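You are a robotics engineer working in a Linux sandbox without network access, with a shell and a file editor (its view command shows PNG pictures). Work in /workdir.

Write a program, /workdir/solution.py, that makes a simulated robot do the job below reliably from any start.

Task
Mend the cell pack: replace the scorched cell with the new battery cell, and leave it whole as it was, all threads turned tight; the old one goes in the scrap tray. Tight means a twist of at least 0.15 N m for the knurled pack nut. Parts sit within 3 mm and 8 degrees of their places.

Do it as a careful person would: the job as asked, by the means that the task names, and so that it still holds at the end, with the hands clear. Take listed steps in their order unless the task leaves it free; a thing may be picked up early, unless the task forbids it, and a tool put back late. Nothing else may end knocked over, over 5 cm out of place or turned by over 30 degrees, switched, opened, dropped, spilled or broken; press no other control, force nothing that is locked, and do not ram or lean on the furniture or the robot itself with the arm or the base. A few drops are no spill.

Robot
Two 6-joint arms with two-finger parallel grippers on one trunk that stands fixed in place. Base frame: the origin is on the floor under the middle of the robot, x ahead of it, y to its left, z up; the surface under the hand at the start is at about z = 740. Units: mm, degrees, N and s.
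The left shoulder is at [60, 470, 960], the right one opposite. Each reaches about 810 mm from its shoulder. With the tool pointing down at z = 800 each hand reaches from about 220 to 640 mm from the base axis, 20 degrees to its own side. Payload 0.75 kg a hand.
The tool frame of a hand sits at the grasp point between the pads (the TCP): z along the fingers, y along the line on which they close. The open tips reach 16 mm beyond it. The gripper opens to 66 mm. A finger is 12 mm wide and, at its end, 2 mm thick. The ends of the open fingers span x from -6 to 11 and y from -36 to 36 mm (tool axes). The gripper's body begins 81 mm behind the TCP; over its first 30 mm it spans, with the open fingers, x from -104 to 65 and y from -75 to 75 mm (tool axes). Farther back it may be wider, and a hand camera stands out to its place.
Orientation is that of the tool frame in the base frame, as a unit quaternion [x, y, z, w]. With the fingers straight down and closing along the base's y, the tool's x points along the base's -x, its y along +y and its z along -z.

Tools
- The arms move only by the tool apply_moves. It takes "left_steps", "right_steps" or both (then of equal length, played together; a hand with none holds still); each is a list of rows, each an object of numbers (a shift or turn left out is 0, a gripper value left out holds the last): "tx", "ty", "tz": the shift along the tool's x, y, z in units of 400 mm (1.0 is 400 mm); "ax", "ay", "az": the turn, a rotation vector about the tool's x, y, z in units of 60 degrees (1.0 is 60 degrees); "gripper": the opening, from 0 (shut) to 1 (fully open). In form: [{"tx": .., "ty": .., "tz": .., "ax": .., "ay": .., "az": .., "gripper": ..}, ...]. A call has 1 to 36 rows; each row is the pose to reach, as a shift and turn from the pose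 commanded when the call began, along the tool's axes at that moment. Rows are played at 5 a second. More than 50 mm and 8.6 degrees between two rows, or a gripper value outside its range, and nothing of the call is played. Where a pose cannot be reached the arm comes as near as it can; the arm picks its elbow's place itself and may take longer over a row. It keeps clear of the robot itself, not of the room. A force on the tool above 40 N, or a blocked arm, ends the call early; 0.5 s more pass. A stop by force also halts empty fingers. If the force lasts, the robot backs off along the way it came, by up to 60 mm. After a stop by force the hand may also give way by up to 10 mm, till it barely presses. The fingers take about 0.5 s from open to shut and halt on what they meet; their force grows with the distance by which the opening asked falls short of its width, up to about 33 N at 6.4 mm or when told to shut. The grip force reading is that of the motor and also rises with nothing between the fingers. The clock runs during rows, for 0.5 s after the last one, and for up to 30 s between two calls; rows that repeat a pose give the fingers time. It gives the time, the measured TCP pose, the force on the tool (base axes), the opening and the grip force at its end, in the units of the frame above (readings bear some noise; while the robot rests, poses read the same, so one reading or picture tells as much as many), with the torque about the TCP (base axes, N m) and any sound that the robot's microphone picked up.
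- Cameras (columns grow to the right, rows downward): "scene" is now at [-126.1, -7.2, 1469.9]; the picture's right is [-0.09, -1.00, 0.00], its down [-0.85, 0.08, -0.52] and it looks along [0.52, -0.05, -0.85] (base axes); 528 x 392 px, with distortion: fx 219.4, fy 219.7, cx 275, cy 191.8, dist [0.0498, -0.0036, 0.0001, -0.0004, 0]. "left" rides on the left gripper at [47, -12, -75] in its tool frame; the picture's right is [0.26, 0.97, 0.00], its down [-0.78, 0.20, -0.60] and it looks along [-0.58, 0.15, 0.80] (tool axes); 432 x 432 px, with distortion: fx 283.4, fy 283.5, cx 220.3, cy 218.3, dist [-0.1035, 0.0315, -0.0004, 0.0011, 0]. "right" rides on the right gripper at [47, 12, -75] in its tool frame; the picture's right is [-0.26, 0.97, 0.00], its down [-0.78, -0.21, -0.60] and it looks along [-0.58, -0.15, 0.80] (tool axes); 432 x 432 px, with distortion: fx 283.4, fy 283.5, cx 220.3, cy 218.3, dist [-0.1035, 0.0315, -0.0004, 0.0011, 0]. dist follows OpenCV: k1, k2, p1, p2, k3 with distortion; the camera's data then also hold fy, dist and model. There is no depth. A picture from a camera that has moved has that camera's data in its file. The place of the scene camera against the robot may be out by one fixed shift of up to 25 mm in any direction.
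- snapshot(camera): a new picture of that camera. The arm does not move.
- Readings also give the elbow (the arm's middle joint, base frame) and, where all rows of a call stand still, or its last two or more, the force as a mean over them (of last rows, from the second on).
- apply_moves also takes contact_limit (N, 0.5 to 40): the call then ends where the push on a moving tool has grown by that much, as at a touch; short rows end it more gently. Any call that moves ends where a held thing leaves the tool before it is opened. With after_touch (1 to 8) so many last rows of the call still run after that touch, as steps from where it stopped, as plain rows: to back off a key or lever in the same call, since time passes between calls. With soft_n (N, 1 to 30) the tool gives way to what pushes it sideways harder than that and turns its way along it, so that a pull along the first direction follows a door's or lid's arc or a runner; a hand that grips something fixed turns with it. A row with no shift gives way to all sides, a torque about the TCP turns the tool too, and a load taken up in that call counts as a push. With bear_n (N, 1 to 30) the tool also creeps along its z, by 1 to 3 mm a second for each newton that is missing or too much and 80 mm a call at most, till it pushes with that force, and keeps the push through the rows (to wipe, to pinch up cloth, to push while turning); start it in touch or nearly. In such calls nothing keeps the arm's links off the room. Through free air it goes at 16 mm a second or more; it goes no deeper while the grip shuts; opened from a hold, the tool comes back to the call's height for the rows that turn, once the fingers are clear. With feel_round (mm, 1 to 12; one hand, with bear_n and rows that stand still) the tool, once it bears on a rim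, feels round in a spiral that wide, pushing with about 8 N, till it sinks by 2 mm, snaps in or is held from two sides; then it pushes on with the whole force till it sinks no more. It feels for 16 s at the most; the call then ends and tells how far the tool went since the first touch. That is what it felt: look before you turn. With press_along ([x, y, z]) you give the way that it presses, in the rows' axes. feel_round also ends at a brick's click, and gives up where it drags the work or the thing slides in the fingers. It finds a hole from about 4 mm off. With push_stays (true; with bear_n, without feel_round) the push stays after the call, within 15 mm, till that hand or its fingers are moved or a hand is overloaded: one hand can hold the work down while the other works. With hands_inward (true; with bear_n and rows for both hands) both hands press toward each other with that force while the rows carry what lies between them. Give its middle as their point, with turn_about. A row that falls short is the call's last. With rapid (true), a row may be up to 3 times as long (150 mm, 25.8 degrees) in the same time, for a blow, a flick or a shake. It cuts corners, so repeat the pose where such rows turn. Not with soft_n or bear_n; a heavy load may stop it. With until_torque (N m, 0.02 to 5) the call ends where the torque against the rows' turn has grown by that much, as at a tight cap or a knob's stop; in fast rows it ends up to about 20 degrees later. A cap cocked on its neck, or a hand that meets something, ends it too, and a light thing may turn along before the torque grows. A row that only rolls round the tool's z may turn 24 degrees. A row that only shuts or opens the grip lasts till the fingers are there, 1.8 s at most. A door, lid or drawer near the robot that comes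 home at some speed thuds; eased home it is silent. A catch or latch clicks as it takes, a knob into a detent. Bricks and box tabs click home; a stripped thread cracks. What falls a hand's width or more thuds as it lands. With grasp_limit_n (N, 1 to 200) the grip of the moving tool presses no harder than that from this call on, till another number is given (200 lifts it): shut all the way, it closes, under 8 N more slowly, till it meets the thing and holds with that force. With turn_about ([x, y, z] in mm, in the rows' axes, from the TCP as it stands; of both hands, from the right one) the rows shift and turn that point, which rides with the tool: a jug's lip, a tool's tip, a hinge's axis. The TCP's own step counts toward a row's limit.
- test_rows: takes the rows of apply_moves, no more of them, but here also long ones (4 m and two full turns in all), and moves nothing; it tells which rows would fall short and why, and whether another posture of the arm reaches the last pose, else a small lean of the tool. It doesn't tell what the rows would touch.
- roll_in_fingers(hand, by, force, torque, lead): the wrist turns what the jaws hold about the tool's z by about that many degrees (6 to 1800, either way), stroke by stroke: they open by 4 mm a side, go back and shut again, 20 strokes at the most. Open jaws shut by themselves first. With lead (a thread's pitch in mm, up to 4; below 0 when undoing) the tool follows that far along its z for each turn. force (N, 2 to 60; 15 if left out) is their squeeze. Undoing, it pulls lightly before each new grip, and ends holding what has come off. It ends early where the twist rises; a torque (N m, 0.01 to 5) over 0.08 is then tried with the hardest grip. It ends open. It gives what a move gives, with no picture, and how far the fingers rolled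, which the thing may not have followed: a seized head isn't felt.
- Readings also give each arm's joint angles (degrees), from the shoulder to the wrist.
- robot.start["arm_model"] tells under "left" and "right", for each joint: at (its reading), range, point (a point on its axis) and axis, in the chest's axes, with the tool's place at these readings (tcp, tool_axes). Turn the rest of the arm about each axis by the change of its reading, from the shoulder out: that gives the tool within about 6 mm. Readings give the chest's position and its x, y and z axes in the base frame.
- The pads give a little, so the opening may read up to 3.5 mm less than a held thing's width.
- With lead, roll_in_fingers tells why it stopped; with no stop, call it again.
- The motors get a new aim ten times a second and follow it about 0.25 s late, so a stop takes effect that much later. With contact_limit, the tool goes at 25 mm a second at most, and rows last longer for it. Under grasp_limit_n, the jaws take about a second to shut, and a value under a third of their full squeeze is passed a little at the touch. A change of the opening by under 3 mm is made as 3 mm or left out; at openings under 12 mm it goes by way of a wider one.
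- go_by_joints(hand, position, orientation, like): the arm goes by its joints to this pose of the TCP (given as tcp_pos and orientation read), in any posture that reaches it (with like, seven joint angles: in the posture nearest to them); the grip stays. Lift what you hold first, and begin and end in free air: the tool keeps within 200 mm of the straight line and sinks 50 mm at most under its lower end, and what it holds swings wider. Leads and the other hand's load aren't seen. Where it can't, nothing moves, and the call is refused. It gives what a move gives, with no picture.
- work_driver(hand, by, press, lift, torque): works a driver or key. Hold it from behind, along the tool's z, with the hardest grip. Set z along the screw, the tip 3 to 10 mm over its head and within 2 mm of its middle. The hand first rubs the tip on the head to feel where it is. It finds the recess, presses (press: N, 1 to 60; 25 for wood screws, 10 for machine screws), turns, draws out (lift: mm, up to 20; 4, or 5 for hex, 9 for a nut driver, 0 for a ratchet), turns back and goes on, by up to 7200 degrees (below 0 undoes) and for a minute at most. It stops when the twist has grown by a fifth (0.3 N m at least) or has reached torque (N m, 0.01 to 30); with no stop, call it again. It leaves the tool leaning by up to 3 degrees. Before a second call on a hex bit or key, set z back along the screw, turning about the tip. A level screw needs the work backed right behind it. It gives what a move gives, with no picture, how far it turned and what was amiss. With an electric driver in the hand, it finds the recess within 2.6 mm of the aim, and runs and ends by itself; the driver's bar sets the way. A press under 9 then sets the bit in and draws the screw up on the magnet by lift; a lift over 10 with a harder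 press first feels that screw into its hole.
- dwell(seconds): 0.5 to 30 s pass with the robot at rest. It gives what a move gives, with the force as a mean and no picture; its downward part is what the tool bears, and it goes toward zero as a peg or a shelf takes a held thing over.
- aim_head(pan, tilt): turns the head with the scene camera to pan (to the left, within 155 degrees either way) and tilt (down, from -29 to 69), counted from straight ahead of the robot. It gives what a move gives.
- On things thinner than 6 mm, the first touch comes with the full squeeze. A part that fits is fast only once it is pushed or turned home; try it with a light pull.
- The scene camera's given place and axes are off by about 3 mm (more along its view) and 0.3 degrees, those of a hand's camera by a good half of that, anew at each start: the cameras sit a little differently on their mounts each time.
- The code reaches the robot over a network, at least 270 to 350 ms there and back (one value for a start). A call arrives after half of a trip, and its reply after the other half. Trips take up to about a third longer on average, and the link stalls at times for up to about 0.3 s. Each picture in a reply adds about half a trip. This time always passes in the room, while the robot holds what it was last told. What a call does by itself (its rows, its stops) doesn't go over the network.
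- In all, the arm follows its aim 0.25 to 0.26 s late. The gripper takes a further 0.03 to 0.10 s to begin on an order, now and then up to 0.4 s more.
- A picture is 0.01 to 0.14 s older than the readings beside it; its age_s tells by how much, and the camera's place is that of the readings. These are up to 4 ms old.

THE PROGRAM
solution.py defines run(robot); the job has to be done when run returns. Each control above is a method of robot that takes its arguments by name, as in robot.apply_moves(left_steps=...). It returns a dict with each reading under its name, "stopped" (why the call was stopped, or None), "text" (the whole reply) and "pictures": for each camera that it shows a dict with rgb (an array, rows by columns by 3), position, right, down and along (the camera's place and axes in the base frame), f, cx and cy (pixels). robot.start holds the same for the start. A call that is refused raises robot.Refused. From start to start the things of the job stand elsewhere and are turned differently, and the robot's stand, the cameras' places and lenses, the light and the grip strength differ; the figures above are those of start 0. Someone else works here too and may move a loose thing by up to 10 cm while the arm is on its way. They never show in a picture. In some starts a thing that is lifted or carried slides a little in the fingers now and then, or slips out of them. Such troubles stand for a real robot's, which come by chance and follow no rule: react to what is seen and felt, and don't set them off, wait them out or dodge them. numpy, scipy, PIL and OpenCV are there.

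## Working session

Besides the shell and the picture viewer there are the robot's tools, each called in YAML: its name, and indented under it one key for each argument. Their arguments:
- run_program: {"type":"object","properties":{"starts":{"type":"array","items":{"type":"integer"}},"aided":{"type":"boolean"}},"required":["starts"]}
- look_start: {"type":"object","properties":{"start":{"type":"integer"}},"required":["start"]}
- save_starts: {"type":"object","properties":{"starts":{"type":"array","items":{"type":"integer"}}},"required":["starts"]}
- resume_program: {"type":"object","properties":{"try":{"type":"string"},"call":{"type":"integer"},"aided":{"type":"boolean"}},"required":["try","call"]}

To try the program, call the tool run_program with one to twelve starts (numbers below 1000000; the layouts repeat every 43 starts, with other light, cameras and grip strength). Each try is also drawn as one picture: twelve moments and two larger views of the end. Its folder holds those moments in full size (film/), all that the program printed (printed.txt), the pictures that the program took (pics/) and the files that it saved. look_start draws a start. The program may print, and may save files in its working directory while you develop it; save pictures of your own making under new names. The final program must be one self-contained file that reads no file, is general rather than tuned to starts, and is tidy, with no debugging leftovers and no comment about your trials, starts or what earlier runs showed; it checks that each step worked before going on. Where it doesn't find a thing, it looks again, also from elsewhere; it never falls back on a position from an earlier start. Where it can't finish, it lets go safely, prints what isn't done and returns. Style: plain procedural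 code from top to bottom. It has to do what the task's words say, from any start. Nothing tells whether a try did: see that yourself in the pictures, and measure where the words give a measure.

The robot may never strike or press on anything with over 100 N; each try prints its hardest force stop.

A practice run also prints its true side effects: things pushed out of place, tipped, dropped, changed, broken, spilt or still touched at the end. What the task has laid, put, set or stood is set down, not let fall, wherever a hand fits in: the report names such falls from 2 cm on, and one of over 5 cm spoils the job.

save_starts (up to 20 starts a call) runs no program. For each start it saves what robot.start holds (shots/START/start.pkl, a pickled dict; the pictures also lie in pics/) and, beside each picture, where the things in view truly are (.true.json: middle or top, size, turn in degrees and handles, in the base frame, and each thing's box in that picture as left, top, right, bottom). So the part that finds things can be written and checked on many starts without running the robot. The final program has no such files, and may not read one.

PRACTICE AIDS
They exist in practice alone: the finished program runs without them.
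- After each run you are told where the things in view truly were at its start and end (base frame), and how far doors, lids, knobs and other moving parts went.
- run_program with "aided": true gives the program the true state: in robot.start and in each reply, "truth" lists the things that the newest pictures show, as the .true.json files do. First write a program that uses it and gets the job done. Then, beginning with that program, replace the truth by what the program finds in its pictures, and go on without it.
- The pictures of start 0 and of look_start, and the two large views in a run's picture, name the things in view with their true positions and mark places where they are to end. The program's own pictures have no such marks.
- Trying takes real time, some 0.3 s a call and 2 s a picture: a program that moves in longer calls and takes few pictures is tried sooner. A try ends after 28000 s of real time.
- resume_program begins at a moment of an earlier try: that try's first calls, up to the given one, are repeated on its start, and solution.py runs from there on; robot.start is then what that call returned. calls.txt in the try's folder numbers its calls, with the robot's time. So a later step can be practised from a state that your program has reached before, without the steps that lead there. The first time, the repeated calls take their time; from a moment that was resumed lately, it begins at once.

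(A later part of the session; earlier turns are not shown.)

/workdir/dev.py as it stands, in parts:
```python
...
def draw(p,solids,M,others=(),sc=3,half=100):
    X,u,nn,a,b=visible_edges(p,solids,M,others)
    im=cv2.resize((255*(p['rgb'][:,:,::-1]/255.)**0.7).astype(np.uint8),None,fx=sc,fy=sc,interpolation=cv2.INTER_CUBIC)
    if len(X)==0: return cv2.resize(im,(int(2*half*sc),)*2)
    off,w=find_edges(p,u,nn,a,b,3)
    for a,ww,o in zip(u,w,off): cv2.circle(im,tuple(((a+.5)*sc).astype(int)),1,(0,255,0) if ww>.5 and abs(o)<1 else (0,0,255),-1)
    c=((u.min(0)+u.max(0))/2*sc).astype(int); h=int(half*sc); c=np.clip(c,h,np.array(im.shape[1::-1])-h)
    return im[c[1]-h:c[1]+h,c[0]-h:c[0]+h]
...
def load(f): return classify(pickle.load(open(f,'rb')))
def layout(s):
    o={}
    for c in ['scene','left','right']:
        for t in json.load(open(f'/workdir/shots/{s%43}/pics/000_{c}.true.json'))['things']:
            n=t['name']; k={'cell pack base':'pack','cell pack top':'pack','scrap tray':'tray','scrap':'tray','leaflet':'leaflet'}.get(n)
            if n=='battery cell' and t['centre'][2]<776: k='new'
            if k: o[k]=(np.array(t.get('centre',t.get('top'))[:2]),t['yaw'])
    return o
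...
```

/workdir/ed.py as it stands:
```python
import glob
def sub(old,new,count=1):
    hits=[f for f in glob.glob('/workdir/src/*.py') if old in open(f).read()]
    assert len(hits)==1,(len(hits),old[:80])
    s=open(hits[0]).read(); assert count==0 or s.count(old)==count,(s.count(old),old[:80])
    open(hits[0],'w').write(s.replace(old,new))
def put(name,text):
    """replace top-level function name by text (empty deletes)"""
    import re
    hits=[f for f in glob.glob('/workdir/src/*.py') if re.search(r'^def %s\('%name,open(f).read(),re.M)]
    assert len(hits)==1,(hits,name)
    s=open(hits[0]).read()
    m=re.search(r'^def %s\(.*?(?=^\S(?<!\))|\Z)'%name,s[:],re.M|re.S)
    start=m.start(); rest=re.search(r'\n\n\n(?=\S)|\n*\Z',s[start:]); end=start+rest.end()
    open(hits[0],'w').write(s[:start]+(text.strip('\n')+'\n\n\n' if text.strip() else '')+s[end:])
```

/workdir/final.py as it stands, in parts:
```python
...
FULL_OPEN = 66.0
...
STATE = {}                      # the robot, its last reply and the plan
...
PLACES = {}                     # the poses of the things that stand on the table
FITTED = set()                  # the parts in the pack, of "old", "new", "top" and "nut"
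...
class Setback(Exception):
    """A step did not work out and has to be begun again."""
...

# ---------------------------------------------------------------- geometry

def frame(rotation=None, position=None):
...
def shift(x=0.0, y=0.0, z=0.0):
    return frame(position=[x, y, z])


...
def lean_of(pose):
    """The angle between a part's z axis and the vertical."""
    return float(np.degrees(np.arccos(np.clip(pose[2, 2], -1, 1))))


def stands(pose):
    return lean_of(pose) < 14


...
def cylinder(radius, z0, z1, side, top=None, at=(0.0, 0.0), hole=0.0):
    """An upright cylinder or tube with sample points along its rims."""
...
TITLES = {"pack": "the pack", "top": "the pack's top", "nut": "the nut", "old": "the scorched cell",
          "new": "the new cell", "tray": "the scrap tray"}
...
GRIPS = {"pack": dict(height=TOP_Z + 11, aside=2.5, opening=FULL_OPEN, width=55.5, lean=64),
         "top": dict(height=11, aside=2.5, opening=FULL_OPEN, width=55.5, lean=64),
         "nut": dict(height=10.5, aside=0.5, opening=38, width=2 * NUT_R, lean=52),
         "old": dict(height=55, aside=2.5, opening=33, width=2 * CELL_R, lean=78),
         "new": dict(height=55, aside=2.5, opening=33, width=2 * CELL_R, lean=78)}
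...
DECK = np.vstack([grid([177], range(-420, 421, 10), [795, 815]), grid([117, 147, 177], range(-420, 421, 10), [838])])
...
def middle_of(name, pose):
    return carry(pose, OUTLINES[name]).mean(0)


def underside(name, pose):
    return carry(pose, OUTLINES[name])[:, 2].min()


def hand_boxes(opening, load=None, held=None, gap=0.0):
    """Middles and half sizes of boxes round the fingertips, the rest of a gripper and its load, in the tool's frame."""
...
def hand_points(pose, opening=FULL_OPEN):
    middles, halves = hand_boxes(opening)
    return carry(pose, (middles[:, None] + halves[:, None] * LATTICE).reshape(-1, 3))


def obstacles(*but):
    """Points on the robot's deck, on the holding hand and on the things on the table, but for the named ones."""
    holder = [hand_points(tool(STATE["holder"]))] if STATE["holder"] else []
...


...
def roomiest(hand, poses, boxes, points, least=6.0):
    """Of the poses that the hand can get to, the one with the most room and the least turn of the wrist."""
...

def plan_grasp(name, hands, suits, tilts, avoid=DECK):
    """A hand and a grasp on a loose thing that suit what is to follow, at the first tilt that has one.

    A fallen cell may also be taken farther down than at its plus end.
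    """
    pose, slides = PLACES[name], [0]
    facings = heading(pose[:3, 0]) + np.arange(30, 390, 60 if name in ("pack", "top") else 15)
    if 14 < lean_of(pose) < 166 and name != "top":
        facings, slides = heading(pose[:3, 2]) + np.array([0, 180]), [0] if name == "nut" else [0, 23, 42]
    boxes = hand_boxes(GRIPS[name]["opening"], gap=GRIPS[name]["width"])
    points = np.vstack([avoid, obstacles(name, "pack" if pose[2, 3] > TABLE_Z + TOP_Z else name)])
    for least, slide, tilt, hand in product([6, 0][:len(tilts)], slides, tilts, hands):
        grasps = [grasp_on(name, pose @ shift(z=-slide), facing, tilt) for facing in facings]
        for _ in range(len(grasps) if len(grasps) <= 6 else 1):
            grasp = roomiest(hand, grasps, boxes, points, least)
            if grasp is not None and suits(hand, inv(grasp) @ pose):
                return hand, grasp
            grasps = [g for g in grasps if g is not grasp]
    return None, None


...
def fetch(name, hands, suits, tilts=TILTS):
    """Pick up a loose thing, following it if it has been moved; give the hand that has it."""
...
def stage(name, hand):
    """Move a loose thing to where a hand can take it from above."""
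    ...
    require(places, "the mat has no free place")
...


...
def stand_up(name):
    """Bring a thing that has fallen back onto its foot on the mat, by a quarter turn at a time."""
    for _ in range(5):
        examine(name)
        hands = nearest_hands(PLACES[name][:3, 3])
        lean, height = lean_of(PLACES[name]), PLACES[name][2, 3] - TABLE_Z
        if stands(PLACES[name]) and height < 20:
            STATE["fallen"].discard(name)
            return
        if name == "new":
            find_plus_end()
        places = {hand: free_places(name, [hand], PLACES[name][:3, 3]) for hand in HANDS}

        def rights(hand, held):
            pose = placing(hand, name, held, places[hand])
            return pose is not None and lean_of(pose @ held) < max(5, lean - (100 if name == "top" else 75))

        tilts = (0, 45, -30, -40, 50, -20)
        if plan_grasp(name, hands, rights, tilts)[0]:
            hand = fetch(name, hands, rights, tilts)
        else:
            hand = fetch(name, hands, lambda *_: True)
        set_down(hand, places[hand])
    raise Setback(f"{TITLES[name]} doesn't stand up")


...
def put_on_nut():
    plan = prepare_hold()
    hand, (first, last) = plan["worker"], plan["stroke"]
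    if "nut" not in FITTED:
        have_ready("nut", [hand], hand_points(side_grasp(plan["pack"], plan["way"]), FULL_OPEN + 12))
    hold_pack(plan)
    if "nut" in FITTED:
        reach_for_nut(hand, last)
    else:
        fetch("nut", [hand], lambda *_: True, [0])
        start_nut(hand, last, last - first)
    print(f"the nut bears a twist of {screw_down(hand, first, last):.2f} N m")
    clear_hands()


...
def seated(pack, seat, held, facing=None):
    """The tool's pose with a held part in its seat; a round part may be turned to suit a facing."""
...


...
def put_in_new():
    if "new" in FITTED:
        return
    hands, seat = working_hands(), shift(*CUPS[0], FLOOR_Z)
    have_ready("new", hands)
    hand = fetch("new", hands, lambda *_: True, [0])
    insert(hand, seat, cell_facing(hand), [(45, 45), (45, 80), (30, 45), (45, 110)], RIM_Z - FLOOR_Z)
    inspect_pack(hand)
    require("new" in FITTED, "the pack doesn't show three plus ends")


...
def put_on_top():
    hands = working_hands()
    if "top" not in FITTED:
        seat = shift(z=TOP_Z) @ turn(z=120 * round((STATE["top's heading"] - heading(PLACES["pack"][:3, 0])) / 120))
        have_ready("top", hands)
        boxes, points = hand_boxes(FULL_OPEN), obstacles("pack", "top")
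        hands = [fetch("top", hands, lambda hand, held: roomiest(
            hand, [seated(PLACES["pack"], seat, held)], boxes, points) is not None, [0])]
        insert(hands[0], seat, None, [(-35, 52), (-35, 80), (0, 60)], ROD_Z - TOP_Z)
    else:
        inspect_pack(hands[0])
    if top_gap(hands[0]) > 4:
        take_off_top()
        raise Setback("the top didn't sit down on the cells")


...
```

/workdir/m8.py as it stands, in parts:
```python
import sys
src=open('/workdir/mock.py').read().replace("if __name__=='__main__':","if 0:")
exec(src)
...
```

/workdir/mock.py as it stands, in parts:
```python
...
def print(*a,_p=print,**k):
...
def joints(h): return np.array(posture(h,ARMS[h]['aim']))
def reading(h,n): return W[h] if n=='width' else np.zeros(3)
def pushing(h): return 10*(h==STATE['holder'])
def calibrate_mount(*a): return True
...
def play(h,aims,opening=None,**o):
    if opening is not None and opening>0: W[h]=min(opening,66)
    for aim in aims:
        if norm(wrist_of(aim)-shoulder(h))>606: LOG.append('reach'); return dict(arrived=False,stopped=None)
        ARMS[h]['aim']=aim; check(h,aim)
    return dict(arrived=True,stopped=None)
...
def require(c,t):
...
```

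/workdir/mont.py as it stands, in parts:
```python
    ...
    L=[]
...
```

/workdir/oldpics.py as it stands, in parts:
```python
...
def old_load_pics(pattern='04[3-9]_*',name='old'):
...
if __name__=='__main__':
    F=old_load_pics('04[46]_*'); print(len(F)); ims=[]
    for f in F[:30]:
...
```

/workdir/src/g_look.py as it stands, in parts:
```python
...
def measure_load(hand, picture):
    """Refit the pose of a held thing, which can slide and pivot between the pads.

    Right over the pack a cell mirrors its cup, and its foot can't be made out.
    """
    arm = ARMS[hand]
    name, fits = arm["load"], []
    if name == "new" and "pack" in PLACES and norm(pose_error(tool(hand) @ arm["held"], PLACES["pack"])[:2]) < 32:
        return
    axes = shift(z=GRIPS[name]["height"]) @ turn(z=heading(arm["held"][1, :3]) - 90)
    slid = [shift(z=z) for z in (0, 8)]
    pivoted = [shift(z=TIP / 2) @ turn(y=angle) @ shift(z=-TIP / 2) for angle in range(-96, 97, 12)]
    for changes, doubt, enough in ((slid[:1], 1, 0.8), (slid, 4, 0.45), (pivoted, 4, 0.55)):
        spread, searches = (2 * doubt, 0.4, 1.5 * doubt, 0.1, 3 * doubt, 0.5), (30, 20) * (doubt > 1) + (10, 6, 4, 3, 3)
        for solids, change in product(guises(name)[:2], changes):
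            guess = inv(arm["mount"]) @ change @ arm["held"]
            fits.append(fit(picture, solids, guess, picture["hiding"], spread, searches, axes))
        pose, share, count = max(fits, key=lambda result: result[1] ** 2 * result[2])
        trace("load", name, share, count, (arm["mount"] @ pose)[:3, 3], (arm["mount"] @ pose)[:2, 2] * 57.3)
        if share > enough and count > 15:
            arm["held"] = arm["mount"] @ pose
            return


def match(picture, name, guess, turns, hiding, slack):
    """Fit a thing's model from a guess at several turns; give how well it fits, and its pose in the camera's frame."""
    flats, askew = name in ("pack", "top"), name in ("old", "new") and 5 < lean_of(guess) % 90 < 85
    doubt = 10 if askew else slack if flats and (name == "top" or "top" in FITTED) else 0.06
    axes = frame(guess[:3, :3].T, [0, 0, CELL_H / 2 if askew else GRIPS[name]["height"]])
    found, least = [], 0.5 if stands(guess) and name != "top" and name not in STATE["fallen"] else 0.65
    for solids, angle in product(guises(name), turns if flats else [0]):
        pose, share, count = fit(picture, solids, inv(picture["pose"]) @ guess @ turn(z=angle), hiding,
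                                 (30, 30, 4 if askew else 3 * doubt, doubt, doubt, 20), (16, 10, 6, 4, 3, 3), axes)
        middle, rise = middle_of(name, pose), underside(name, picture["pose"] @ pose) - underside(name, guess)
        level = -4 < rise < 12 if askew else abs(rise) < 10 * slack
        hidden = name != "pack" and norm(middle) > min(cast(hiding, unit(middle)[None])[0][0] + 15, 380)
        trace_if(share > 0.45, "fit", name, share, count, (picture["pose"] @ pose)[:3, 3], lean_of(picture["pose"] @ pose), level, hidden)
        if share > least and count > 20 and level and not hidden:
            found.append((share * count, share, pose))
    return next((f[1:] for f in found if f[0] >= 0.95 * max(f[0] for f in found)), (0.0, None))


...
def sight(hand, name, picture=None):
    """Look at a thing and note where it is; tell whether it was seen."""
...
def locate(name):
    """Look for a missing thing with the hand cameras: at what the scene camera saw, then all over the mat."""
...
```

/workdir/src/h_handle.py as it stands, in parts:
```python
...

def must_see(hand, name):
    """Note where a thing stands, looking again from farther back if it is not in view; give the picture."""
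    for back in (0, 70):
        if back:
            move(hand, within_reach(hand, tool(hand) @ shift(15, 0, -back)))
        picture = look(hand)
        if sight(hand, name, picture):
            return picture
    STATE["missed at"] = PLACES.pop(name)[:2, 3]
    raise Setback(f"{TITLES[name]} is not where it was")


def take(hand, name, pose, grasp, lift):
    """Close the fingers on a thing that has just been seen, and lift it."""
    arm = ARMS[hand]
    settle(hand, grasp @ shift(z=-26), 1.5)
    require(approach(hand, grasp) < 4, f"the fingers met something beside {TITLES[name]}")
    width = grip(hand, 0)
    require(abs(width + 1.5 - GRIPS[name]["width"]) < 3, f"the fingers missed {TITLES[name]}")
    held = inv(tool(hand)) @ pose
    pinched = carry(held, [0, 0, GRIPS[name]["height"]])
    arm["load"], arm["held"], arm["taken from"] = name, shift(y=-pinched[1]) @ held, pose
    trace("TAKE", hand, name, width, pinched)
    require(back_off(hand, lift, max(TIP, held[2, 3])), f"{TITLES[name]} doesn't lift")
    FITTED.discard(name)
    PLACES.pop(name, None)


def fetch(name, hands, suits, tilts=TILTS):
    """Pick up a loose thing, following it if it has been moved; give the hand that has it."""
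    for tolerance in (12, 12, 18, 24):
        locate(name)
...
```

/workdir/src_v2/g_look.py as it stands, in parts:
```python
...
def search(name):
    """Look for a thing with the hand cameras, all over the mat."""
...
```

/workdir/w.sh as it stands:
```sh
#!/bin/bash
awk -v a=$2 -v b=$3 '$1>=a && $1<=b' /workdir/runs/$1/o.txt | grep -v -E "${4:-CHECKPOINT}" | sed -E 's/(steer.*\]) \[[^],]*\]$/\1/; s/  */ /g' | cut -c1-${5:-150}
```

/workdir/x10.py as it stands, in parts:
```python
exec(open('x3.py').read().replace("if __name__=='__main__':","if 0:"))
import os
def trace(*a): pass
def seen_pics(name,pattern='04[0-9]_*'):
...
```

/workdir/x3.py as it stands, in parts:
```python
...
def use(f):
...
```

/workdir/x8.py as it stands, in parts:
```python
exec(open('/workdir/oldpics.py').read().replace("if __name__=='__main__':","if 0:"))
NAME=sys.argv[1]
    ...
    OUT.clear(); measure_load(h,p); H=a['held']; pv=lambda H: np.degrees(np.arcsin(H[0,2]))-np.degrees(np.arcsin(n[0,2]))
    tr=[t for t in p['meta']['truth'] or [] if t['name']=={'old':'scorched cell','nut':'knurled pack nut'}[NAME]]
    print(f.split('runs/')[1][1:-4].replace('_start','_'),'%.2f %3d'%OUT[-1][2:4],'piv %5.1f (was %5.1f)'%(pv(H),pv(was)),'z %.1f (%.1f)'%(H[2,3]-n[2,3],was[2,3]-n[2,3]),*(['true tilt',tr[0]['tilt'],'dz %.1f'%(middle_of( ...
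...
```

```bash
cd /workdir && python3 - <<'E'
from ed import *
sub('''        if share > enough and count > 15:''','''        if share > enough and count > (15 if name == "nut" else 28):''')
E
sed -i "s/'nut':'knurled pack nut'}\[NAME\]/'nut':'knurled pack nut'}.get(NAME)/" x8.py
python3 x8.py old "046_start61" ; python3 x8.py new "04[3-6]_*" | python3 -c "
import sys,re
k=0
for l in sys.stdin:
    m=re.search(r'piv +(\S+) \(was +(\S+)\) z (\S+) \((\S+)\)',l); a=list(map(float,m.groups())); k+=1
    if abs(a[0]-a[1])>.8 or abs(a[2]-a[3])>.8 or int(l.split()[2])<60: print(l.strip())
print(k)
"
cat > x12.py <<'E'
exec(open('x10.py').read().replace("if __name__=='__main__':\n  F","if 0:\n  F"))
def one(a):
    f,n=a; p,h=use(f); STATE['fallen']=set(); was=PLACES.get(n); t=time.time(); ok=sight(h,n,p)
    tr=[t for t in p['meta']['truth'] or [] if t['name']=={'old':'scorched cell','nut':'knurled pack nut'}.get(n)]
    m=ok and middle_of(n,PLACES[n])
    bad=(not ok) or (tr and norm(m-tr[0]['centre'])>12) or not stands(PLACES[n])
    return bad and ' '.join(map(str,[f[15:-4].replace('_start','_'),n,ok and m.round(),ok and round(lean_of(PLACES[n])),'true',tr and (tr[0]['centre'],tr[0]['tilt']),round(time.time()-t,1)]))
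from multiprocessing import Pool
A=[(f,sys.argv[1]) for f in seen_pics(sys.argv[1],sys.argv[2])]
for r in Pool(2).imap(one,A):
    if r: print(r)
print(len(A))
E
time python3 x12.py old "04[2-6]_*" | cut -c1-110
```

```text
46_61/p0352 0.99  79 piv   0.5 (was   1.3) z 0.5 (4.3)
46_61/p0700 0.95  75 piv  -0.7 (was   8.9) z -2.0 (-2.0)
46_61/p0720 0.72  18 piv   0.0 (was   8.4) z 0.0 (-3.3)
46_61/p0728 0.62  52 piv  37.7 (was -20.2) z -16.8 (6.0)
43_19/p0402 0.71  80 piv   3.5 (was  -2.6) z 7.8 (3.2)
43_20/p0392 0.61  81 piv   1.8 (was   0.7) z 0.5 (1.1)
43_24/p0382 0.68  90 piv  -7.3 (was  -7.5) z -0.4 (0.8)
43_24/p0404 0.63  83 piv  -2.9 (was  -5.0) z -0.1 (7.2)
43_24/p0411 0.72  93 piv   3.0 (was   0.8) z 0.3 (7.0)
43_24/p0472 0.61  82 piv  -7.2 (was  -7.4) z -1.5 (-0.1)
44_33/p0344 0.78 104 piv   1.0 (was   0.4) z 0.2 (1.2)
46_38/p0322 0.71  98 piv   3.1 (was   2.0) z -1.1 (-1.1)
46_39/p0355 0.56  71 piv   1.6 (was   0.5) z -0.7 (-0.5)
46_51/p0376 0.57  69 piv   4.5 (was   0.6) z -0.6 (-0.8)
46_54/p0047 0.57  73 piv  -1.7 (was  -0.7) z 3.1 (1.4)
56
42_16/p0860 old False False true ([481.0, 215.0, 772.0], 0) 2.6
42_16/p0878 old False False true ([481.0, 215.0, 772.0], 0) 2.4
42_16/p0880 old False False true ([481.0, 215.0, 772.0], 0) 2.3
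42_16/p0898 old False False true ([481.0, 215.0, 772.0], 0) 2.4
42_16/p0900 old False False true ([481.0, 215.0, 772.0], 0) 1.9
42_16/p0918 old False False true ([481.0, 215.0, 772.0], 0) 2.5
42_16/p0920 old False False true ([481.0, 215.0, 772.0], 0) 2.2
42_16/p0938 old False False true ([481.0, 215.0, 772.0], 0) 2.4
42_16/p0940 old False False true ([481.0, 215.0, 772.0], 0) 2.2
42_16/p0958 old False False true ([481.0, 215.0, 772.0], 0) 2.5
42_16/p0960 old False False true ([481.0, 215.0, 772.0], 0) 2.1
42_16/p0980 old False False true ([481.0, 215.0, 772.0], 0) 2.0
42_17/p0336 old False False true ([347.0, 146.0, 756.0], 76) 2.2
42_17/p0338 old [334. 182. 773.] 0 true ([347.0, 146.0, 756.0], 76) 0.3
42_17/p0340 old False False true ([347.0, 146.0, 756.0], 76) 1.6
42_17/p0342 old False False true ([347.0, 146.0, 756.0], 76) 2.3
42_17/p0344 old False False true ([347.0, 146.0, 756.0], 76) 2.8
43_24/p0308 old [301. -27. 749.] 90 true ([301.0, -27.0, 749.0], 90) 1.1
46_39/p0679 old [314. -27. 749.] 90 true [] 1.3
46_39/p0690 old [313. -26. 749.] 90 true [] 1.1
46_39/p0693 old [315. -27. 751.] 90 true [] 0.2
46_39/p0696 old [314. -27. 750.] 88 true [] 0.2
46_39/p0699 old [308. -22. 760.] 87 true [] 0.2
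46_39/p0701 old [313. -27. 749.] 90 true [] 1.0
46_39/p0719 old [312. -27. 752.] 88 true [] 0.2
46_39/p0722 old [315. -27. 752.] 91 true [] 0.2
46_39/p0725 old [314. -26. 751.] 88 true [] 0.2
46_39/p0727 old [313. -27. 748.] 92 true [] 0.3
46_39/p0729 old [314. -27. 748.] 92 true [] 0.3
46_39/p0747 old [312. -28. 755.] 78 true [] 0.2
46_39/p0749 old [313. -28. 754.] 78 true [] 0.2
46_39/p0752 old [313. -26. 750.] 90 true [] 0.2
46_39/p0754 old [313. -26. 750.] 89 true [] 0.2
46_39/p0792 old [ 418. -108.  753.] 90 true [] 0.2
46_51/p0358 old False False true [] 2.5
46_61/p0748 old [427.  87. 749.] 90 true [] 1.2
46_61/p0757 old [428.  85. 747.] 88 true [] 0.2
46_61/p0760 old [427.  85. 748.] 86 true [] 0.2
46_61/p0781 old [463.   5. 749.] 90 true [] 1.0
46_61/p0783 old [463.   5. 749.] 90 true [] 0.2
46_61/p0786 old [462.   4. 749.] 89 true [] 0.2
46_61/p0791 old [464.   3. 749.] 90 true [] 1.0
46_61/p0794 old [463.   4. 749.] 90 true [] 1.0
46_61/p0797 old [467.  -8. 760.] 87 true [] 0.2
46_61/p0813 old [464.   4. 749.] 90 true [] 1.2
46_61/p0816 old [463.   6. 749.] 85 true [] 0.2
46_61/p0818 old [465.  -1. 753.] 89 true [] 0.2
46_61/p0821 old [467.  -9. 762.] 86 true [] 0.2
46_61/p0823 old [464.   2. 749.] 90 true [] 1.0
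46_61/p0838 old [463.   5. 749.] 90 true [] 0.2
46_61/p0841 old [463.   3. 748.] 88 true [] 0.2
122
real	0m39.398s
user	1m8.294s
sys	0m8.297s
```

```bash
cd /workdir && python3 - <<'E'
from ed import *
sub('''        middle, rise = middle_of(name, pose), underside(name, picture["pose"] @ pose) - underside(name, guess)
        level = -4 < rise < 12 if askew else abs(rise) < 10 * slack
''','''        middle, place = middle_of(name, pose), picture["pose"] @ pose
        rise = underside(name, place) - underside(name, guess)
        level = -4 < rise < np.clip(abs(lean_of(place) - 90), 4, 12) if askew else abs(rise) < 10 * slack
''')
E
cat > /tmp/cmp.py <<'E'
import sys,re,numpy as np
S=[]
for l in sys.stdin:
    m=re.search(r'piv +(\S+) \(was +(\S+)\) z (\S+) \((\S+)\)',l); a=list(map(float,m.groups())); S.append(float(l.split()[1]))
    if abs(a[0]-a[1])>.8 or abs(a[2]-a[3])>1.2 or int(l.split()[2])<60: print(l.strip())
print(len(S),np.percentile(S,[0,10,50,90]))
E
python3 x8.py new "04[3-6]_*" "guises=lambda n:[cell_model(DARK)]" | python3 /tmp/cmp.py; cp pics/a.png pics/b.png
python3 - <<'E'
exec(open('/workdir/dev.py').read())
ims=[cv2.resize(load(f'/workdir/runs/{f}.pic')['rgb'][:,:,::-1],(400,400)) for f in ('042_start16/p0898','042_start16/p0900','046_start51/p0358')]
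cv2.imwrite('/workdir/pics/a.png',np.vstack([np.hstack(ims),cv2.imread('/workdir/pics/b.png')[:600]]))
E
```

```text
43_19/p0085 0.58  51 piv  17.5 (was  -0.4) z -2.1 (-0.9)
43_19/p0402 0.78  73 piv   4.9 (was  -2.6) z 9.0 (3.2)
43_19/p0435 0.77 104 piv   0.8 (was  -1.4) z 5.7 (3.4)
43_19/p0467 0.57  68 piv   3.6 (was   0.7) z 2.8 (0.2)
43_19/p0470 0.51  70 piv  -4.2 (was   1.1) z 0.9 (1.8)
43_19/p0485 0.56  76 piv  -6.0 (was  -4.1) z 0.2 (1.5)
43_19/p0509 0.52  71 piv  -2.5 (was  -0.8) z -0.1 (0.8)
43_20/p0389 0.64  68 piv   4.9 (was   0.7) z 0.9 (-0.2)
43_20/p0392 0.57  80 piv  -5.7 (was   0.7) z -1.3 (1.1)
43_21/p0412 0.81  83 piv  -0.4 (was  -1.6) z 3.3 (3.3)
43_21/p0447 0.47  57 piv   3.7 (was   0.1) z 1.5 (0.4)
43_21/p0450 0.49  43 piv   0.0 (was   3.2) z 0.0 (1.1)
43_21/p0464 0.53  74 piv -12.4 (was -10.6) z -1.5 (0.9)
43_24/p0327 0.43  37 piv   0.0 (was  -2.7) z 0.0 (1.4)
43_24/p0365 0.48  63 piv   1.8 (was   0.3) z -0.1 (0.4)
43_24/p0367 0.50  67 piv  -3.2 (was   2.6) z -1.0 (0.7)
43_24/p0382 0.65  85 piv  -7.5 (was  -7.5) z -0.7 (0.8)
43_24/p0404 0.43  58 piv   0.0 (was  -5.0) z 0.0 (7.2)
43_24/p0411 0.55  71 piv   3.2 (was   0.8) z -0.1 (7.0)
43_24/p0452 0.54  72 piv   1.4 (was   0.2) z -0.4 (-0.4)
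43_24/p0454 0.50  67 piv  -2.7 (was   1.9) z -1.2 (-0.0)
43_24/p0472 0.58  77 piv  -8.3 (was  -7.4) z -2.2 (-0.1)
44_26/p0314 0.51  50 piv   7.8 (was   0.4) z 1.2 (-0.2)
44_27/p0326 0.50  45 piv   0.0 (was  -0.8) z 0.0 (-0.6)
44_29/p0344 0.55  72 piv   2.4 (was   1.3) z -0.2 (-1.0)
44_29/p0366 0.58  75 piv   1.1 (was  -0.4) z -0.2 (-0.7)
44_30/p0049 0.55  59 piv   5.1 (was  -0.5) z 0.8 (0.1)
44_30/p0333 0.65  77 piv   3.8 (was   2.0) z 1.0 (-0.5)
44_32/p0305 0.59  79 piv   2.1 (was   0.3) z 1.1 (1.0)
44_33/p0344 0.41  43 piv   0.0 (was   0.4) z 0.0 (1.2)
44_34/p0382 0.50  63 piv   3.6 (was   0.6) z 0.7 (-0.1)
44_35/p0296 0.39  55 piv   0.0 (was   0.2) z 0.0 (0.4)
46_36/p0048 0.45  41 piv   0.0 (was  -0.2) z 0.0 (-2.3)
46_36/p0336 0.49  65 piv  -1.1 (was   1.7) z -3.5 (-3.0)
46_37/p0306 0.55  62 piv   5.1 (was   0.2) z -0.3 (-1.2)
46_38/p0322 0.41  57 piv   0.0 (was   2.0) z 0.0 (-1.1)
46_39/p0355 0.69  84 piv   3.8 (was   0.5) z -0.0 (-0.5)
46_48/p0311 0.57  74 piv   2.2 (was   0.6) z -1.3 (-1.8)
46_51/p0299 0.50  64 piv  -4.5 (was  -1.8) z 4.2 (2.3)
46_51/p0376 0.57  68 piv   4.5 (was   0.6) z 0.2 (-0.8)
46_54/p0047 0.44  59 piv   0.0 (was  -0.7) z 0.0 (1.4)
46_54/p0383 0.64  86 piv   1.7 (was   0.5) z 1.7 (1.1)
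46_57/p0328 0.58  70 piv   3.2 (was  -0.3) z 3.8 (2.1)
46_57/p0356 0.61  66 piv   4.7 (was   0.2) z 3.8 (2.2)
46_57/p0378 0.58  65 piv   4.2 (was   0.0) z 3.8 (2.2)
46_57/p0399 0.57  68 piv   3.9 (was  -0.1) z 3.7 (2.3)
46_61/p0307 0.38  50 piv   0.0 (was  -0.6) z 0.0 (-1.1)
46_61/p0397 0.65  75 piv   4.4 (was   0.3) z 0.4 (-0.6)
46_67/p0055 0.60  82 piv   2.3 (was  -0.5) z 2.1 (1.1)
46_67/p0396 0.43  58 piv   0.0 (was   0.5) z 0.0 (2.2)
46_72/p0344 0.40  53 piv   0.0 (was  -0.3) z 0.0 (-0.8)
56 [0.38 0.43 0.55 0.65]
```

View /workdir/pics/a.png

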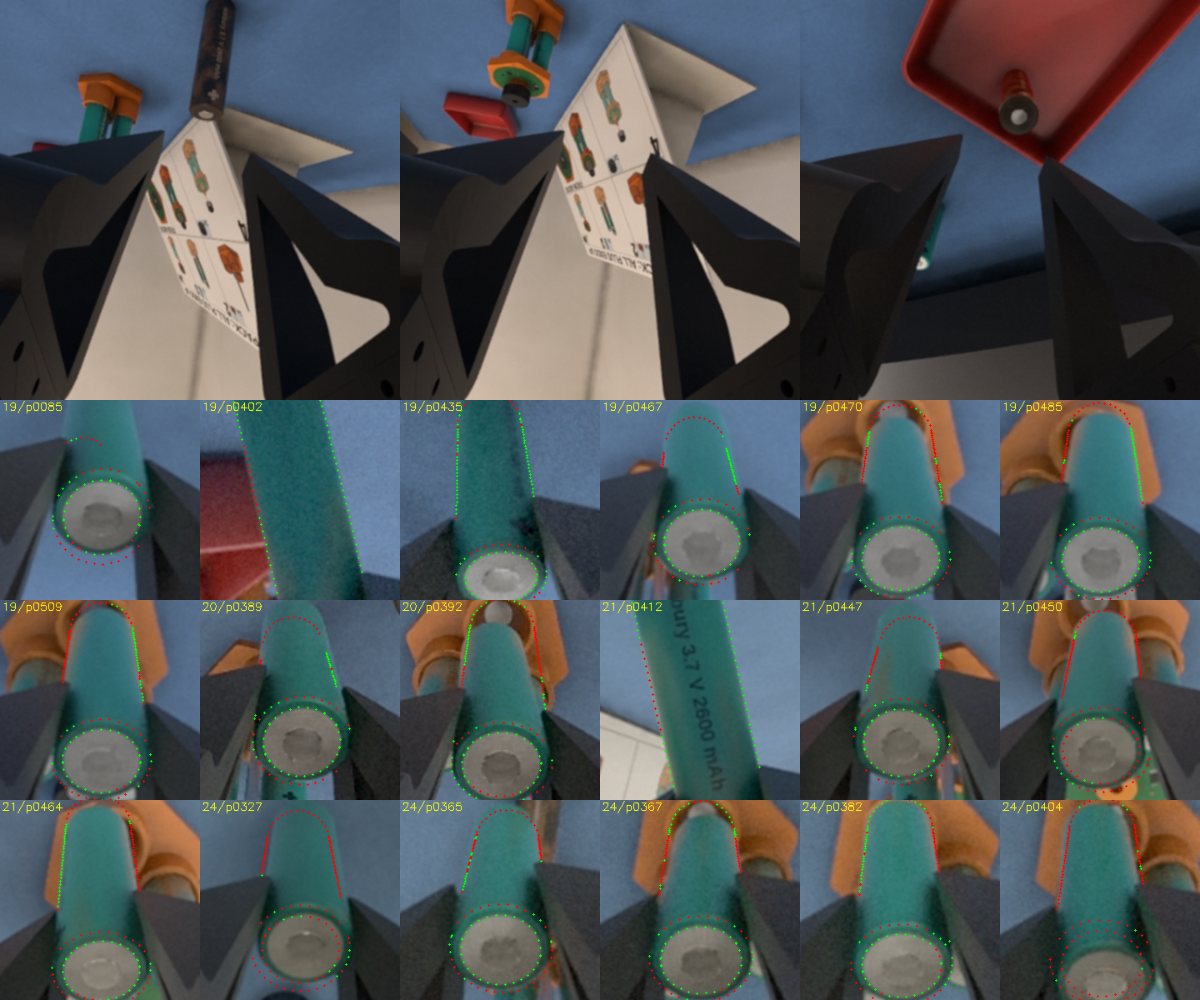

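```bash
cd /workdir && cat > x13.py <<'E'
exec(open('/workdir/oldpics.py').read().replace("if __name__=='__main__':","if 0:"))
F=old_load_pics('04[46]_*','new'); P=[load(f) for f in F]; OUT=[]
def trace(*a):
    if a[0]=='load': OUT.append(a)
for r,ri,L in eval(sys.argv[1]):
    guises=lambda n:[[cylinder(r,0,L,TEAL),cylinder(ri,L,L+.1,GREY)]]; S=[]; Z=[]; ims=[]
    for p in P:
        h=[h for h,a in p['meta']['arms'].items() if a['load']=='new'][0]; a=ARMS[h]=dict(p['meta']['arms'][h]); was=a['held']
        p['hiding']=p['hiding'][:1]; T=p['pose']@inv(a['mount'])
        a['held']=n=frame(T[:3,:3].T,[2.5,0,8])@shift(z=-55); measure_load(h,p); H=a['held']
        S.append([OUT[-1][2],np.degrees(np.arcsin(H[0,2])-np.arcsin(n[0,2])),H[0,3]-was[0,3],H[1,3],H[2,3]-n[2,3]])
        tr=[t for t in p['meta']['truth'] or [] if t['name']=='battery cell' and t['centre'][2]>783]
        if tr: Z.append(middle_of('new',T@H)[2]-tr[0]['centre'][2])
        ims.append(draw(p,guises('new')[0],inv(a['mount'])@H,p['hiding'],3,50))
    print(r,ri,L,'share',np.percentile(np.array(S)[:,0],[0,50]),'mean',np.mean(S,0)[1:],'sd',np.std(S,0)[1:],'dz',np.mean(Z).round(1),np.std(Z).round(1))
cv2.imwrite('/workdir/pics/a.png',np.vstack([np.hstack(ims[k:k+4]) for k in (8,16)]))
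E
python3 x13.py "[(9.2,7.2,63.5),(9,7.2,63.5),(8.8,7.2,63.5),(8.6,7.2,63.5),(8.8,7,63.5),(8.6,7,63.5),(8.8,7.2,64.5),(8.8,7,64.5)]"
```

```text
9.2 7.2 63.5 share [0.56 0.74] mean [ 0.36 -0.25  0.51  0.21] sd [1.2  0.79 0.51 1.45] dz -0.6 1.4
9 7.2 63.5 share [0.48 0.79] mean [ 0.18  0.34  0.44 -0.42] sd [1.05 0.71 0.48 1.39] dz 0.1 1.4
8.8 7.2 63.5 share [0.56 0.76] mean [-0.04  0.97  0.39 -1.03] sd [0.99 0.8  0.43 1.24] dz 0.7 1.4
8.6 7.2 63.5 share [0.45 0.7 ] mean [-0.06  1.48  0.33 -1.8 ] sd [1.07 0.91 0.44 1.32] dz 1.6 1.5
8.8 7 63.5 share [0.54 0.78] mean [ 0.42  1.02  0.31 -1.94] sd [0.99 0.67 0.43 1.52] dz 1.6 1.3
8.6 7 63.5 share [0.48 0.75] mean [ 0.25  1.56  0.27 -2.52] sd [1.01 0.79 0.43 1.4 ] dz 2.1 1.3
8.8 7.2 64.5 share [0.54 0.76] mean [ 0.18  0.84  0.4  -0.12] sd [1.05 0.91 0.44 1.23] dz -0.2 1.5
8.8 7 64.5 share [0.5  0.77] mean [ 0.58  0.97  0.36 -1.09] sd [1.01 0.81 0.42 1.3 ] dz 0.6 1.4
```

```bash
cd /workdir && python3 - <<'E'
from ed import *
sub('''            fits.append(fit(picture, solids, guess, picture["hiding"], spread, searches, axes))
        pose, share, count = max(fits, key=lambda result: result[1] ** 2 * result[2])
''','''            pose, share, count = fit(picture, solids, guess, picture["hiding"], spread, searches, axes)
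            fits.append((share ** 2 * count / (10 + doubt), pose, share, count))
        _, pose, share, count = max(fits, key=lambda result: result[0])
''')
E
python3 x8.py new "04[46]_*" | python3 /tmp/cmp.py;  python3 x8.py old "046_start37"; grep SETBACK runs/046_start72/o.txt; T=$(grep SETBACK runs/046_start72/o.txt | head -1 | cut -d. -f1);  ./w.sh 046_start72 $((T-40)) $((T+90)) "CHECKPOINT|spot |fit pack|press|shove" 130 | head -70
```

```text
46_38/p0322 0.71  98 piv   3.1 (was   2.0) z -1.1 (-1.1)
46_39/p0355 0.53  67 piv   1.5 (was   0.5) z -0.8 (-0.5)
46_51/p0376 0.57  69 piv   4.5 (was   0.6) z -0.6 (-0.8)
46_54/p0047 0.57  73 piv  -1.7 (was  -0.7) z 3.1 (1.4)
34 [0.53  0.582 0.725 0.87 ]
46_37/p0251 0.90  85 piv  -1.1 (was   0.4) z 9.6 (-1.2)
46_37/p0263 0.97  90 piv  -0.9 (was  -6.4) z 9.0 (6.2)
46_37/p0598 0.86  83 piv   1.1 (was   2.7) z 1.9 (5.7)
661.7 SETBACK the fingers missed the nut
725.7 SETBACK the nut is not where it was
629.3 pic 422
629.3 SIDE [ 3.3 -1.23 -0.22 0. 0. 0.72] [ 34.2 20.5 135.1 -81.9 -52.8 27.8]
632.5 steer left [-2.56 0.94 1.33 0.09 -0.18 0.46] [-0.8, 1.2, 2.1]
633.6 steer left [ 1.44 0.59 1.18 0.25 0.73 -0.37] [-2.3, 1.3, 3.5]
635.9 steer left [-3.13 -0.14 0.49 0.62 -0.17 -0.25] [-2.2, 2.5, 3.3]
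637.0 steer left [-0.61 0.24 0.62 0.45 0.46 -0.27] [-2.0, 2.1, 2.9]
646.1 pic 434
646.1 fit nut 0.83 45 [280.28 -1.07 740. ] 0.0 True False
646.1 fit nut 0.85 45 [280.28 -0.99 740. ] 0.0 True False
649.3 steer right [-1.97 1.07 0.82 -0.41 -0.22 -0.19] [0.1, -0.9, 2.1]
650.3 steer right [ 0.91 -0.11 0.16 -0.02 0.48 -0.19] [-0.7, -2.3, 1.9]
652.0 steer right [ 1.01 0.27 14.65 -0.14 0.49 -0.26] [0.0, 0.3, 1.8]
653.2 steer right [ 0.28 0.37 8.23 -0.08 0.32 -0.14] [0.5, 1.0, 2.2]
654.5 steer right [ 0.32 0.2 4.42 -0.09 0.31 -0.17] [0.1, 1.3, 2.6]
655.5 steer right [ 0.16 0.5 3.02 -0.09 0.31 -0.17] [1.1, 0.2, 3.0]
656.7 steer right [-0.65 -2.04 -1.59 0.48 0.19 -0.23] [-3.0, -3.9, 3.2]
657.8 steer right [-0.68 -1.94 -1.61 0.55 0.05 -0.07] [-2.5, -5.9, 4.3]
658.9 steer right [-0.08 1.47 -1.89 -0.35 0.26 -0.25] [-1.6, -2.1, 4.4]
660.0 steer right [-0.14 1.36 -1.89 -0.24 0.22 -0.24] [-2.1, -7.0, 3.4]
661.7 SETBACK the fingers missed the nut
666.4 steer right [-1.05 -3.21 1.49 0.65 -0.24 -0.09] [4.2, 9.8, -4.0]
667.6 steer right [-0.7 -1.78 5.48 0.29 -0.21 -0.08] [2.7, 5.2, -3.8]
668.9 steer right [ 0.1 0.56 11.67 -0.28 -0.1 0.05] [2.9, 7.2, -4.5]
670.1 steer right [ 0.53 1.55 18.18 -0.6 0.04 0.08] [3.7, 7.6, -4.7]
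671.4 steer right [-0.57 -2.16 23.08 0.3 -0.16 0.13] [0.6, 3.5, -4.2]
672.7 steer right [-0.15 -0.85 28.8 -0.12 0.02 0.15] [0.9, 3.1, -3.7]
682.7 steer left [-2.96 0.71 9.57 0.41 -0.01 0.43] [1.8, -2.3, -4.0]
684.0 steer left [-2.81 1.09 14.91 0.55 0.21 0.3 ] [1.7, -3.5, -6.0]
685.3 steer left [ 0.18 0.75 20.5 0.8 1.17 -0.06] [3.3, -2.6, -4.9]
691.0 pic 464
695.7 pic 467
695.7 nut seen 0.08
695.7 PLAN 13.85 right -101.38 -89.35 20.65 []
707.2 pic 473
707.2 SIDE [ 3. -0.86 -0.32 0. 0. 0.23] [ 34.5 20.7 134.8 -81.3 -52.3 27.7]
710.5 steer left [-1.91 0.29 -0.04 0.55 0.37 -0.06] [-1.5, 1.4, 2.0]
712.9 steer left [-2.19 1.21 1.28 0.28 -0.05 0.31] [-2.2, 2.6, 3.6]
714.0 steer left [-1.76 -1.1 1.04 0.9 0.14 0.52] [-1.1, 1.8, 1.7]
715.1 steer left [ 0.33 -0.86 1.08 0.87 0.64 0.29] [-0.5, 0.8, 2.8]
723.1 pic 484
725.7 pic 486
725.7 fit nut 0.76 19 [248.46 231.74 740. ] 0.0 True True
725.7 fit nut 0.74 17 [247.28 222.4 740. ] 0.0 True True
725.7 fit nut 0.55 12 [244.18 235.41 740. ] 0.0 True True
725.7 SETBACK the nut is not where it was
731.9 steer right [ 0.27 0.8 13.93 -0.63 0.28 -0.07] [0.7, 3.4, -4.2]
733.1 steer right [-0.24 -0.72 19.21 -0.2 0.12 -0.01] [0.4, 1.5, -4.2]
734.5 steer right [-0.26 -0.23 25.11 -0.09 0.09 0.06] [-0.2, 0.6, -3.5]
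743.8 steer left [-4.45 0.82 10.14 0.6 -0.31 0.3 ] [1.7, -2.4, -4.5]
745.1 steer left [-2.08 0.89 16.15 0.47 0.52 0.56] [3.3, -2.3, -6.3]
746.4 steer left [-0.6 0.21 22.27 0.69 0.91 -0.27] [3.1, -2.1, -5.7]
```

```bash
cd /workdir; ./w.sh 046_start72 746 900 "CHECKPOINT|spot |fit pack|press|shove|steer|lower" 130 | head -30; python3 - <<'E'
exec(open('/workdir/dev.py').read())
import os
F=[f for f in sorted(glob.glob('/workdir/runs/046_start72/p0*.pic')) if 434<=int(f[-8:-4])][:8]
ims=[]
for f in F:
    im=cv2.resize(load(f)['rgb'][:,:,::-1],(330,330)).copy(); cv2.putText(im,f[-8:-4],(2,14),0,.5,(0,255,255),1); ims.append(im)
cv2.imwrite('/workdir/pics/a.png',np.vstack([np.hstack(ims[:4]),np.hstack(ims[4:])]))
E
```

```text
752.0 pic 501
756.8 pic 504
756.8 nut seen 0.08
756.8 PLAN 13.76 right -102.0 -89.48 20.52 []
764.5 pic 508
764.5 fit nut 1.0 66 [318.22 86.65 740. ] 0.0 True False
764.5 fit nut 0.61 23 [318.36 86.99 740. ] 0.0 True False
773.8 pic 512
773.8 fit nut 0.89 48 [317.21 86.47 740. ] 0.0 True False
773.8 fit nut 0.98 52 [317.16 86.47 740. ] 0.0 True False
792.3 TAKE left nut 24.6 [0.84 0.79 7.47]
799.4 load nut 0.92 36 [ 0.8 0.92 17.75] [0.56 0.08]
799.4 pic 532
806.9 DOWN left nut [-0.09 -0.37 0.26 -0.19 0.84 0.24]
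819.3 pic 548
819.3 fit nut 0.84 56 [339.55 19.76 740. ] 0.0 True False
819.3 fit nut 0.91 48 [339.45 19.73 740. ] 0.0 True False
833.1 pic 554
833.1 SIDE [ 3.2 -0.93 -0.31 0. 0. 0.33] [ 34.4 20.9 133.9 -82.8 -52.6 29.1]
851.9 pic 567
851.9 fit nut 0.65 35 [339.07 20.85 740. ] 0.0 True False
851.9 fit nut 1.0 53 [340.27 20.18 740. ] 0.0 True False
851.9 fit nut 0.58 19 [337.67 21.61 740. ] 0.0 True False
861.7 TAKE right nut 24.6 [-0.75 0.86 8.74]
874.1 load nut 0.8 33 [-0.12 -0.02 20.66] [-0.89 -0.24]
874.1 pic 581
889.6 START [ 1.54 0.36 -4.31 0.3 -0.34 -110.04] 6.5 -0.01
891.6 pull 0.08 [-3.5, -10.7, -7.4] 824.37
892.7 pull 0.04 [-3.0, -10.9, -8.1] 824.48
897.7 pic 598
```

View /workdir/pics/a.png

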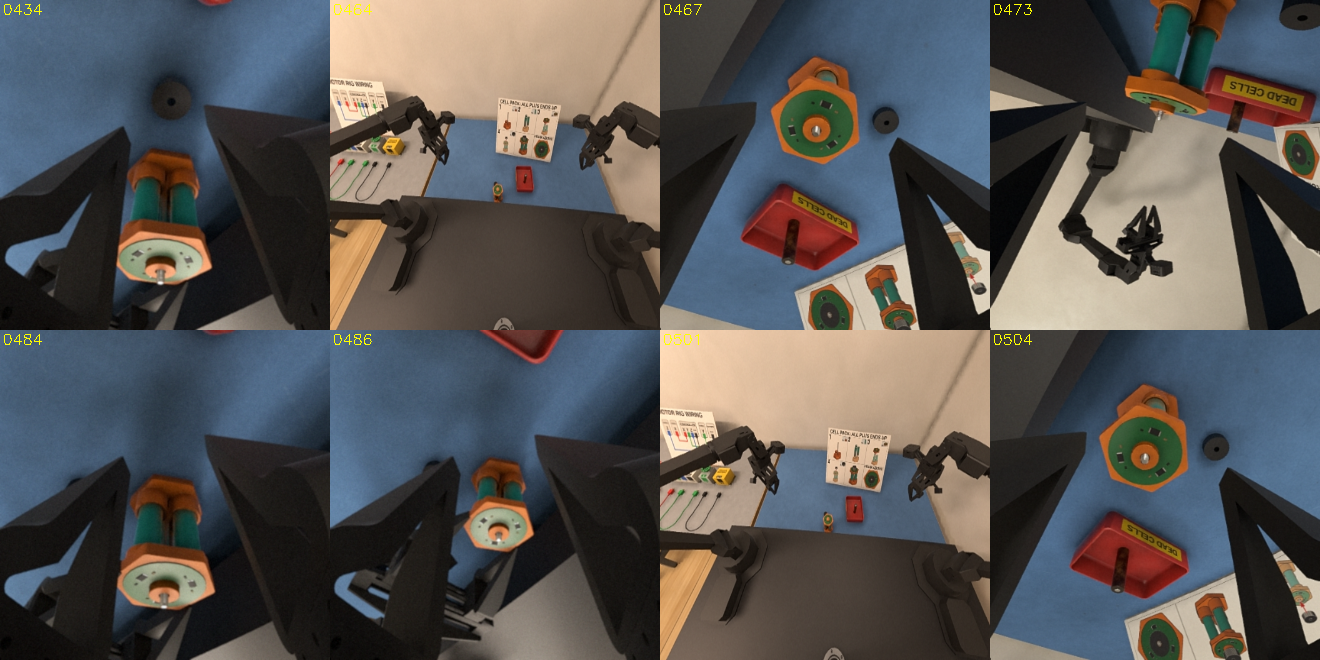

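```bash
cd /workdir && python3 - <<'E'
from ed import *
sub('''def must_see(hand, name):''','''def lose(name, place, complaint):
    """Forget where a thing is, so that it is looked for, beginning near a place."""
    PLACES.pop(name, None)
    STATE["missed at"] = place[:2, 3]
    raise Setback(complaint)


def must_see(hand, name):''')
sub('''    STATE["missed at"] = PLACES.pop(name)[:2, 3]
    raise Setback(f"{TITLES[name]} is not where it was")
''','''    lose(name, PLACES[name], f"{TITLES[name]} is not where it was")
''')
sub('''    require(abs(width + 1.5 - GRIPS[name]["width"]) < 3, f"the fingers missed {TITLES[name]}")
''','''    if abs(width + 1.5 - GRIPS[name]["width"]) > 3:
        lose(name, pose, f"the fingers missed {TITLES[name]}")
''')
sub('''        PLACES.pop(name, None)
        FITTED.discard(name)
        STATE["fallen"].add(name)
        STATE["missed at"] = pose[:2, 3]
        raise Setback(f"{TITLES[name]} slipped out of the fingers")
''','''        FITTED.discard(name)
        STATE["fallen"].add(name)
        lose(name, pose, f"{TITLES[name]} slipped out of the fingers")
''')
s=open('src/h_handle.py').read(); a=s.index('def lose('); b=s.index('def must_see('); f=s[a:b]
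open('src/h_handle.py','w').write(s[:a]+s[b:])
sub('''# ---------------------------------------------------------------- geometry''',f+'''# ---------------------------------------------------------------- geometry''')
E
python3 - <<'E'
s=open('/workdir/mock.py').read()
s=s.replace("    return W[h]\n_req","    import inspect; n=inspect.stack(0)[1].frame.f_locals.get('name')\n    return GRIPS[n]['width']-1.5 if opening==0 and n in GRIPS else W[h]\n_req")
open('/workdir/mock.py','w').write(s)
E
python3 build.py; python3 mock.py "list(range(0,40))+list(range(1000,1200))" | grep -E "NOT DONE|CRASH|failed|reach'" | cut -c1-250 | tail
```

```text
lines 2021 False
unused {'run'}
1005 [299, 280]   ['NOT DONE', "the hands can't both get at the pack"]
1086 [347, 42] l:pack l:top <top@2 [237 -21]> r:new l:old l:new  ['NOT DONE', "no hand can get at the pack's top"]
1180 [309, 47] l:top <pack@3 [371  53]> l:old l:new l:top l:nut r:old  ['cannot settle', 'reach']
failed 2 of 240 takes 6.3
```

```bash
cd /workdir && python3 - <<'E'
from ed import *
put('have_ready','''
def have_ready(name, hands, suits=any_grasp, avoid=DECK):
    """See to it that one of some hands can take a loose thing from straight above."""
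    locate(name)
    if not stands(PLACES[name]):
        stand_up(name)
    if not plan_grasp(name, hands, suits, [0], avoid)[0]:
        stage(name, hands[0])
''')
sub('''def plan_grasp(''','''def any_grasp(_hand, _held):
    return True


def plan_grasp(''')
sub('''        have_ready("nut", [hand], hand_points(''','''        have_ready("nut", [hand], any_grasp, hand_points(''')
sub('''fetch("nut", [hand], lambda *_: True, [0])''','''fetch("nut", [hand], any_grasp, [0])''')
sub('''fetch("new", hands, lambda *_: True, [0])''','''fetch("new", hands, any_grasp, [0])''')
sub('''fetch(name, hands, lambda *_: True)''','''fetch(name, hands, any_grasp)''')
sub('''        have_ready("top", hands)
        boxes, points = hand_boxes(FULL_OPEN), obstacles("pack", "top")
        hands = [fetch("top", hands, lambda hand, held: roomiest(
            hand, [seated(PLACES["pack"], seat, held)], boxes, points) is not None, [0])]
''','''        boxes, points = hand_boxes(FULL_OPEN), obstacles("pack", "top")

        def seats(hand, held):
            return roomiest(hand, [seated(PLACES["pack"], seat, held)], boxes, points) is not None

        have_ready("top", hands, seats)
        hands = [fetch("top", hands, seats, [0])]
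''')
E
sed -i "s/LOG.append('reach');/LOG.append('reach %d '%M['step']+str([f.name for f in traceback.extract_stack()][-6:-1]));/" mock.py
python3 build.py; python3 mock.py "[1086,1180,1005]" | cut -c1-330
```

```text
lines 2028 False
unused {'run'}
unused in any_grasp {'_held', '_hand'}
1086 [347, 42] l:pack l:top <top@2 [237 -21]> r:new l:old l:new r:top l:top l:top l:nut l:old (3, 'hand', 1, 'left', ['take_off_nut', 'unscrew', 'roll']) ["no hand can get at the pack's top"]
1180 [309, 47] l:top <pack@3 [371  53]> l:old l:new l:top l:nut r:old (3, 'hand', 1, 'left', ['take_off_nut', 'unscrew', 'roll']) ['cannot settle', "reach 3 ['one', 'run', 'persist', 'clear_hands', 'back_off']"]
1005 [299, 280]  (27, 'pack', 0, 'right', ['get_bearings', 'travel', 'move']) ['NOT DONE', "the hands can't both get at the pack"]
failed 1 of 3 takes 5.333333333333333
```

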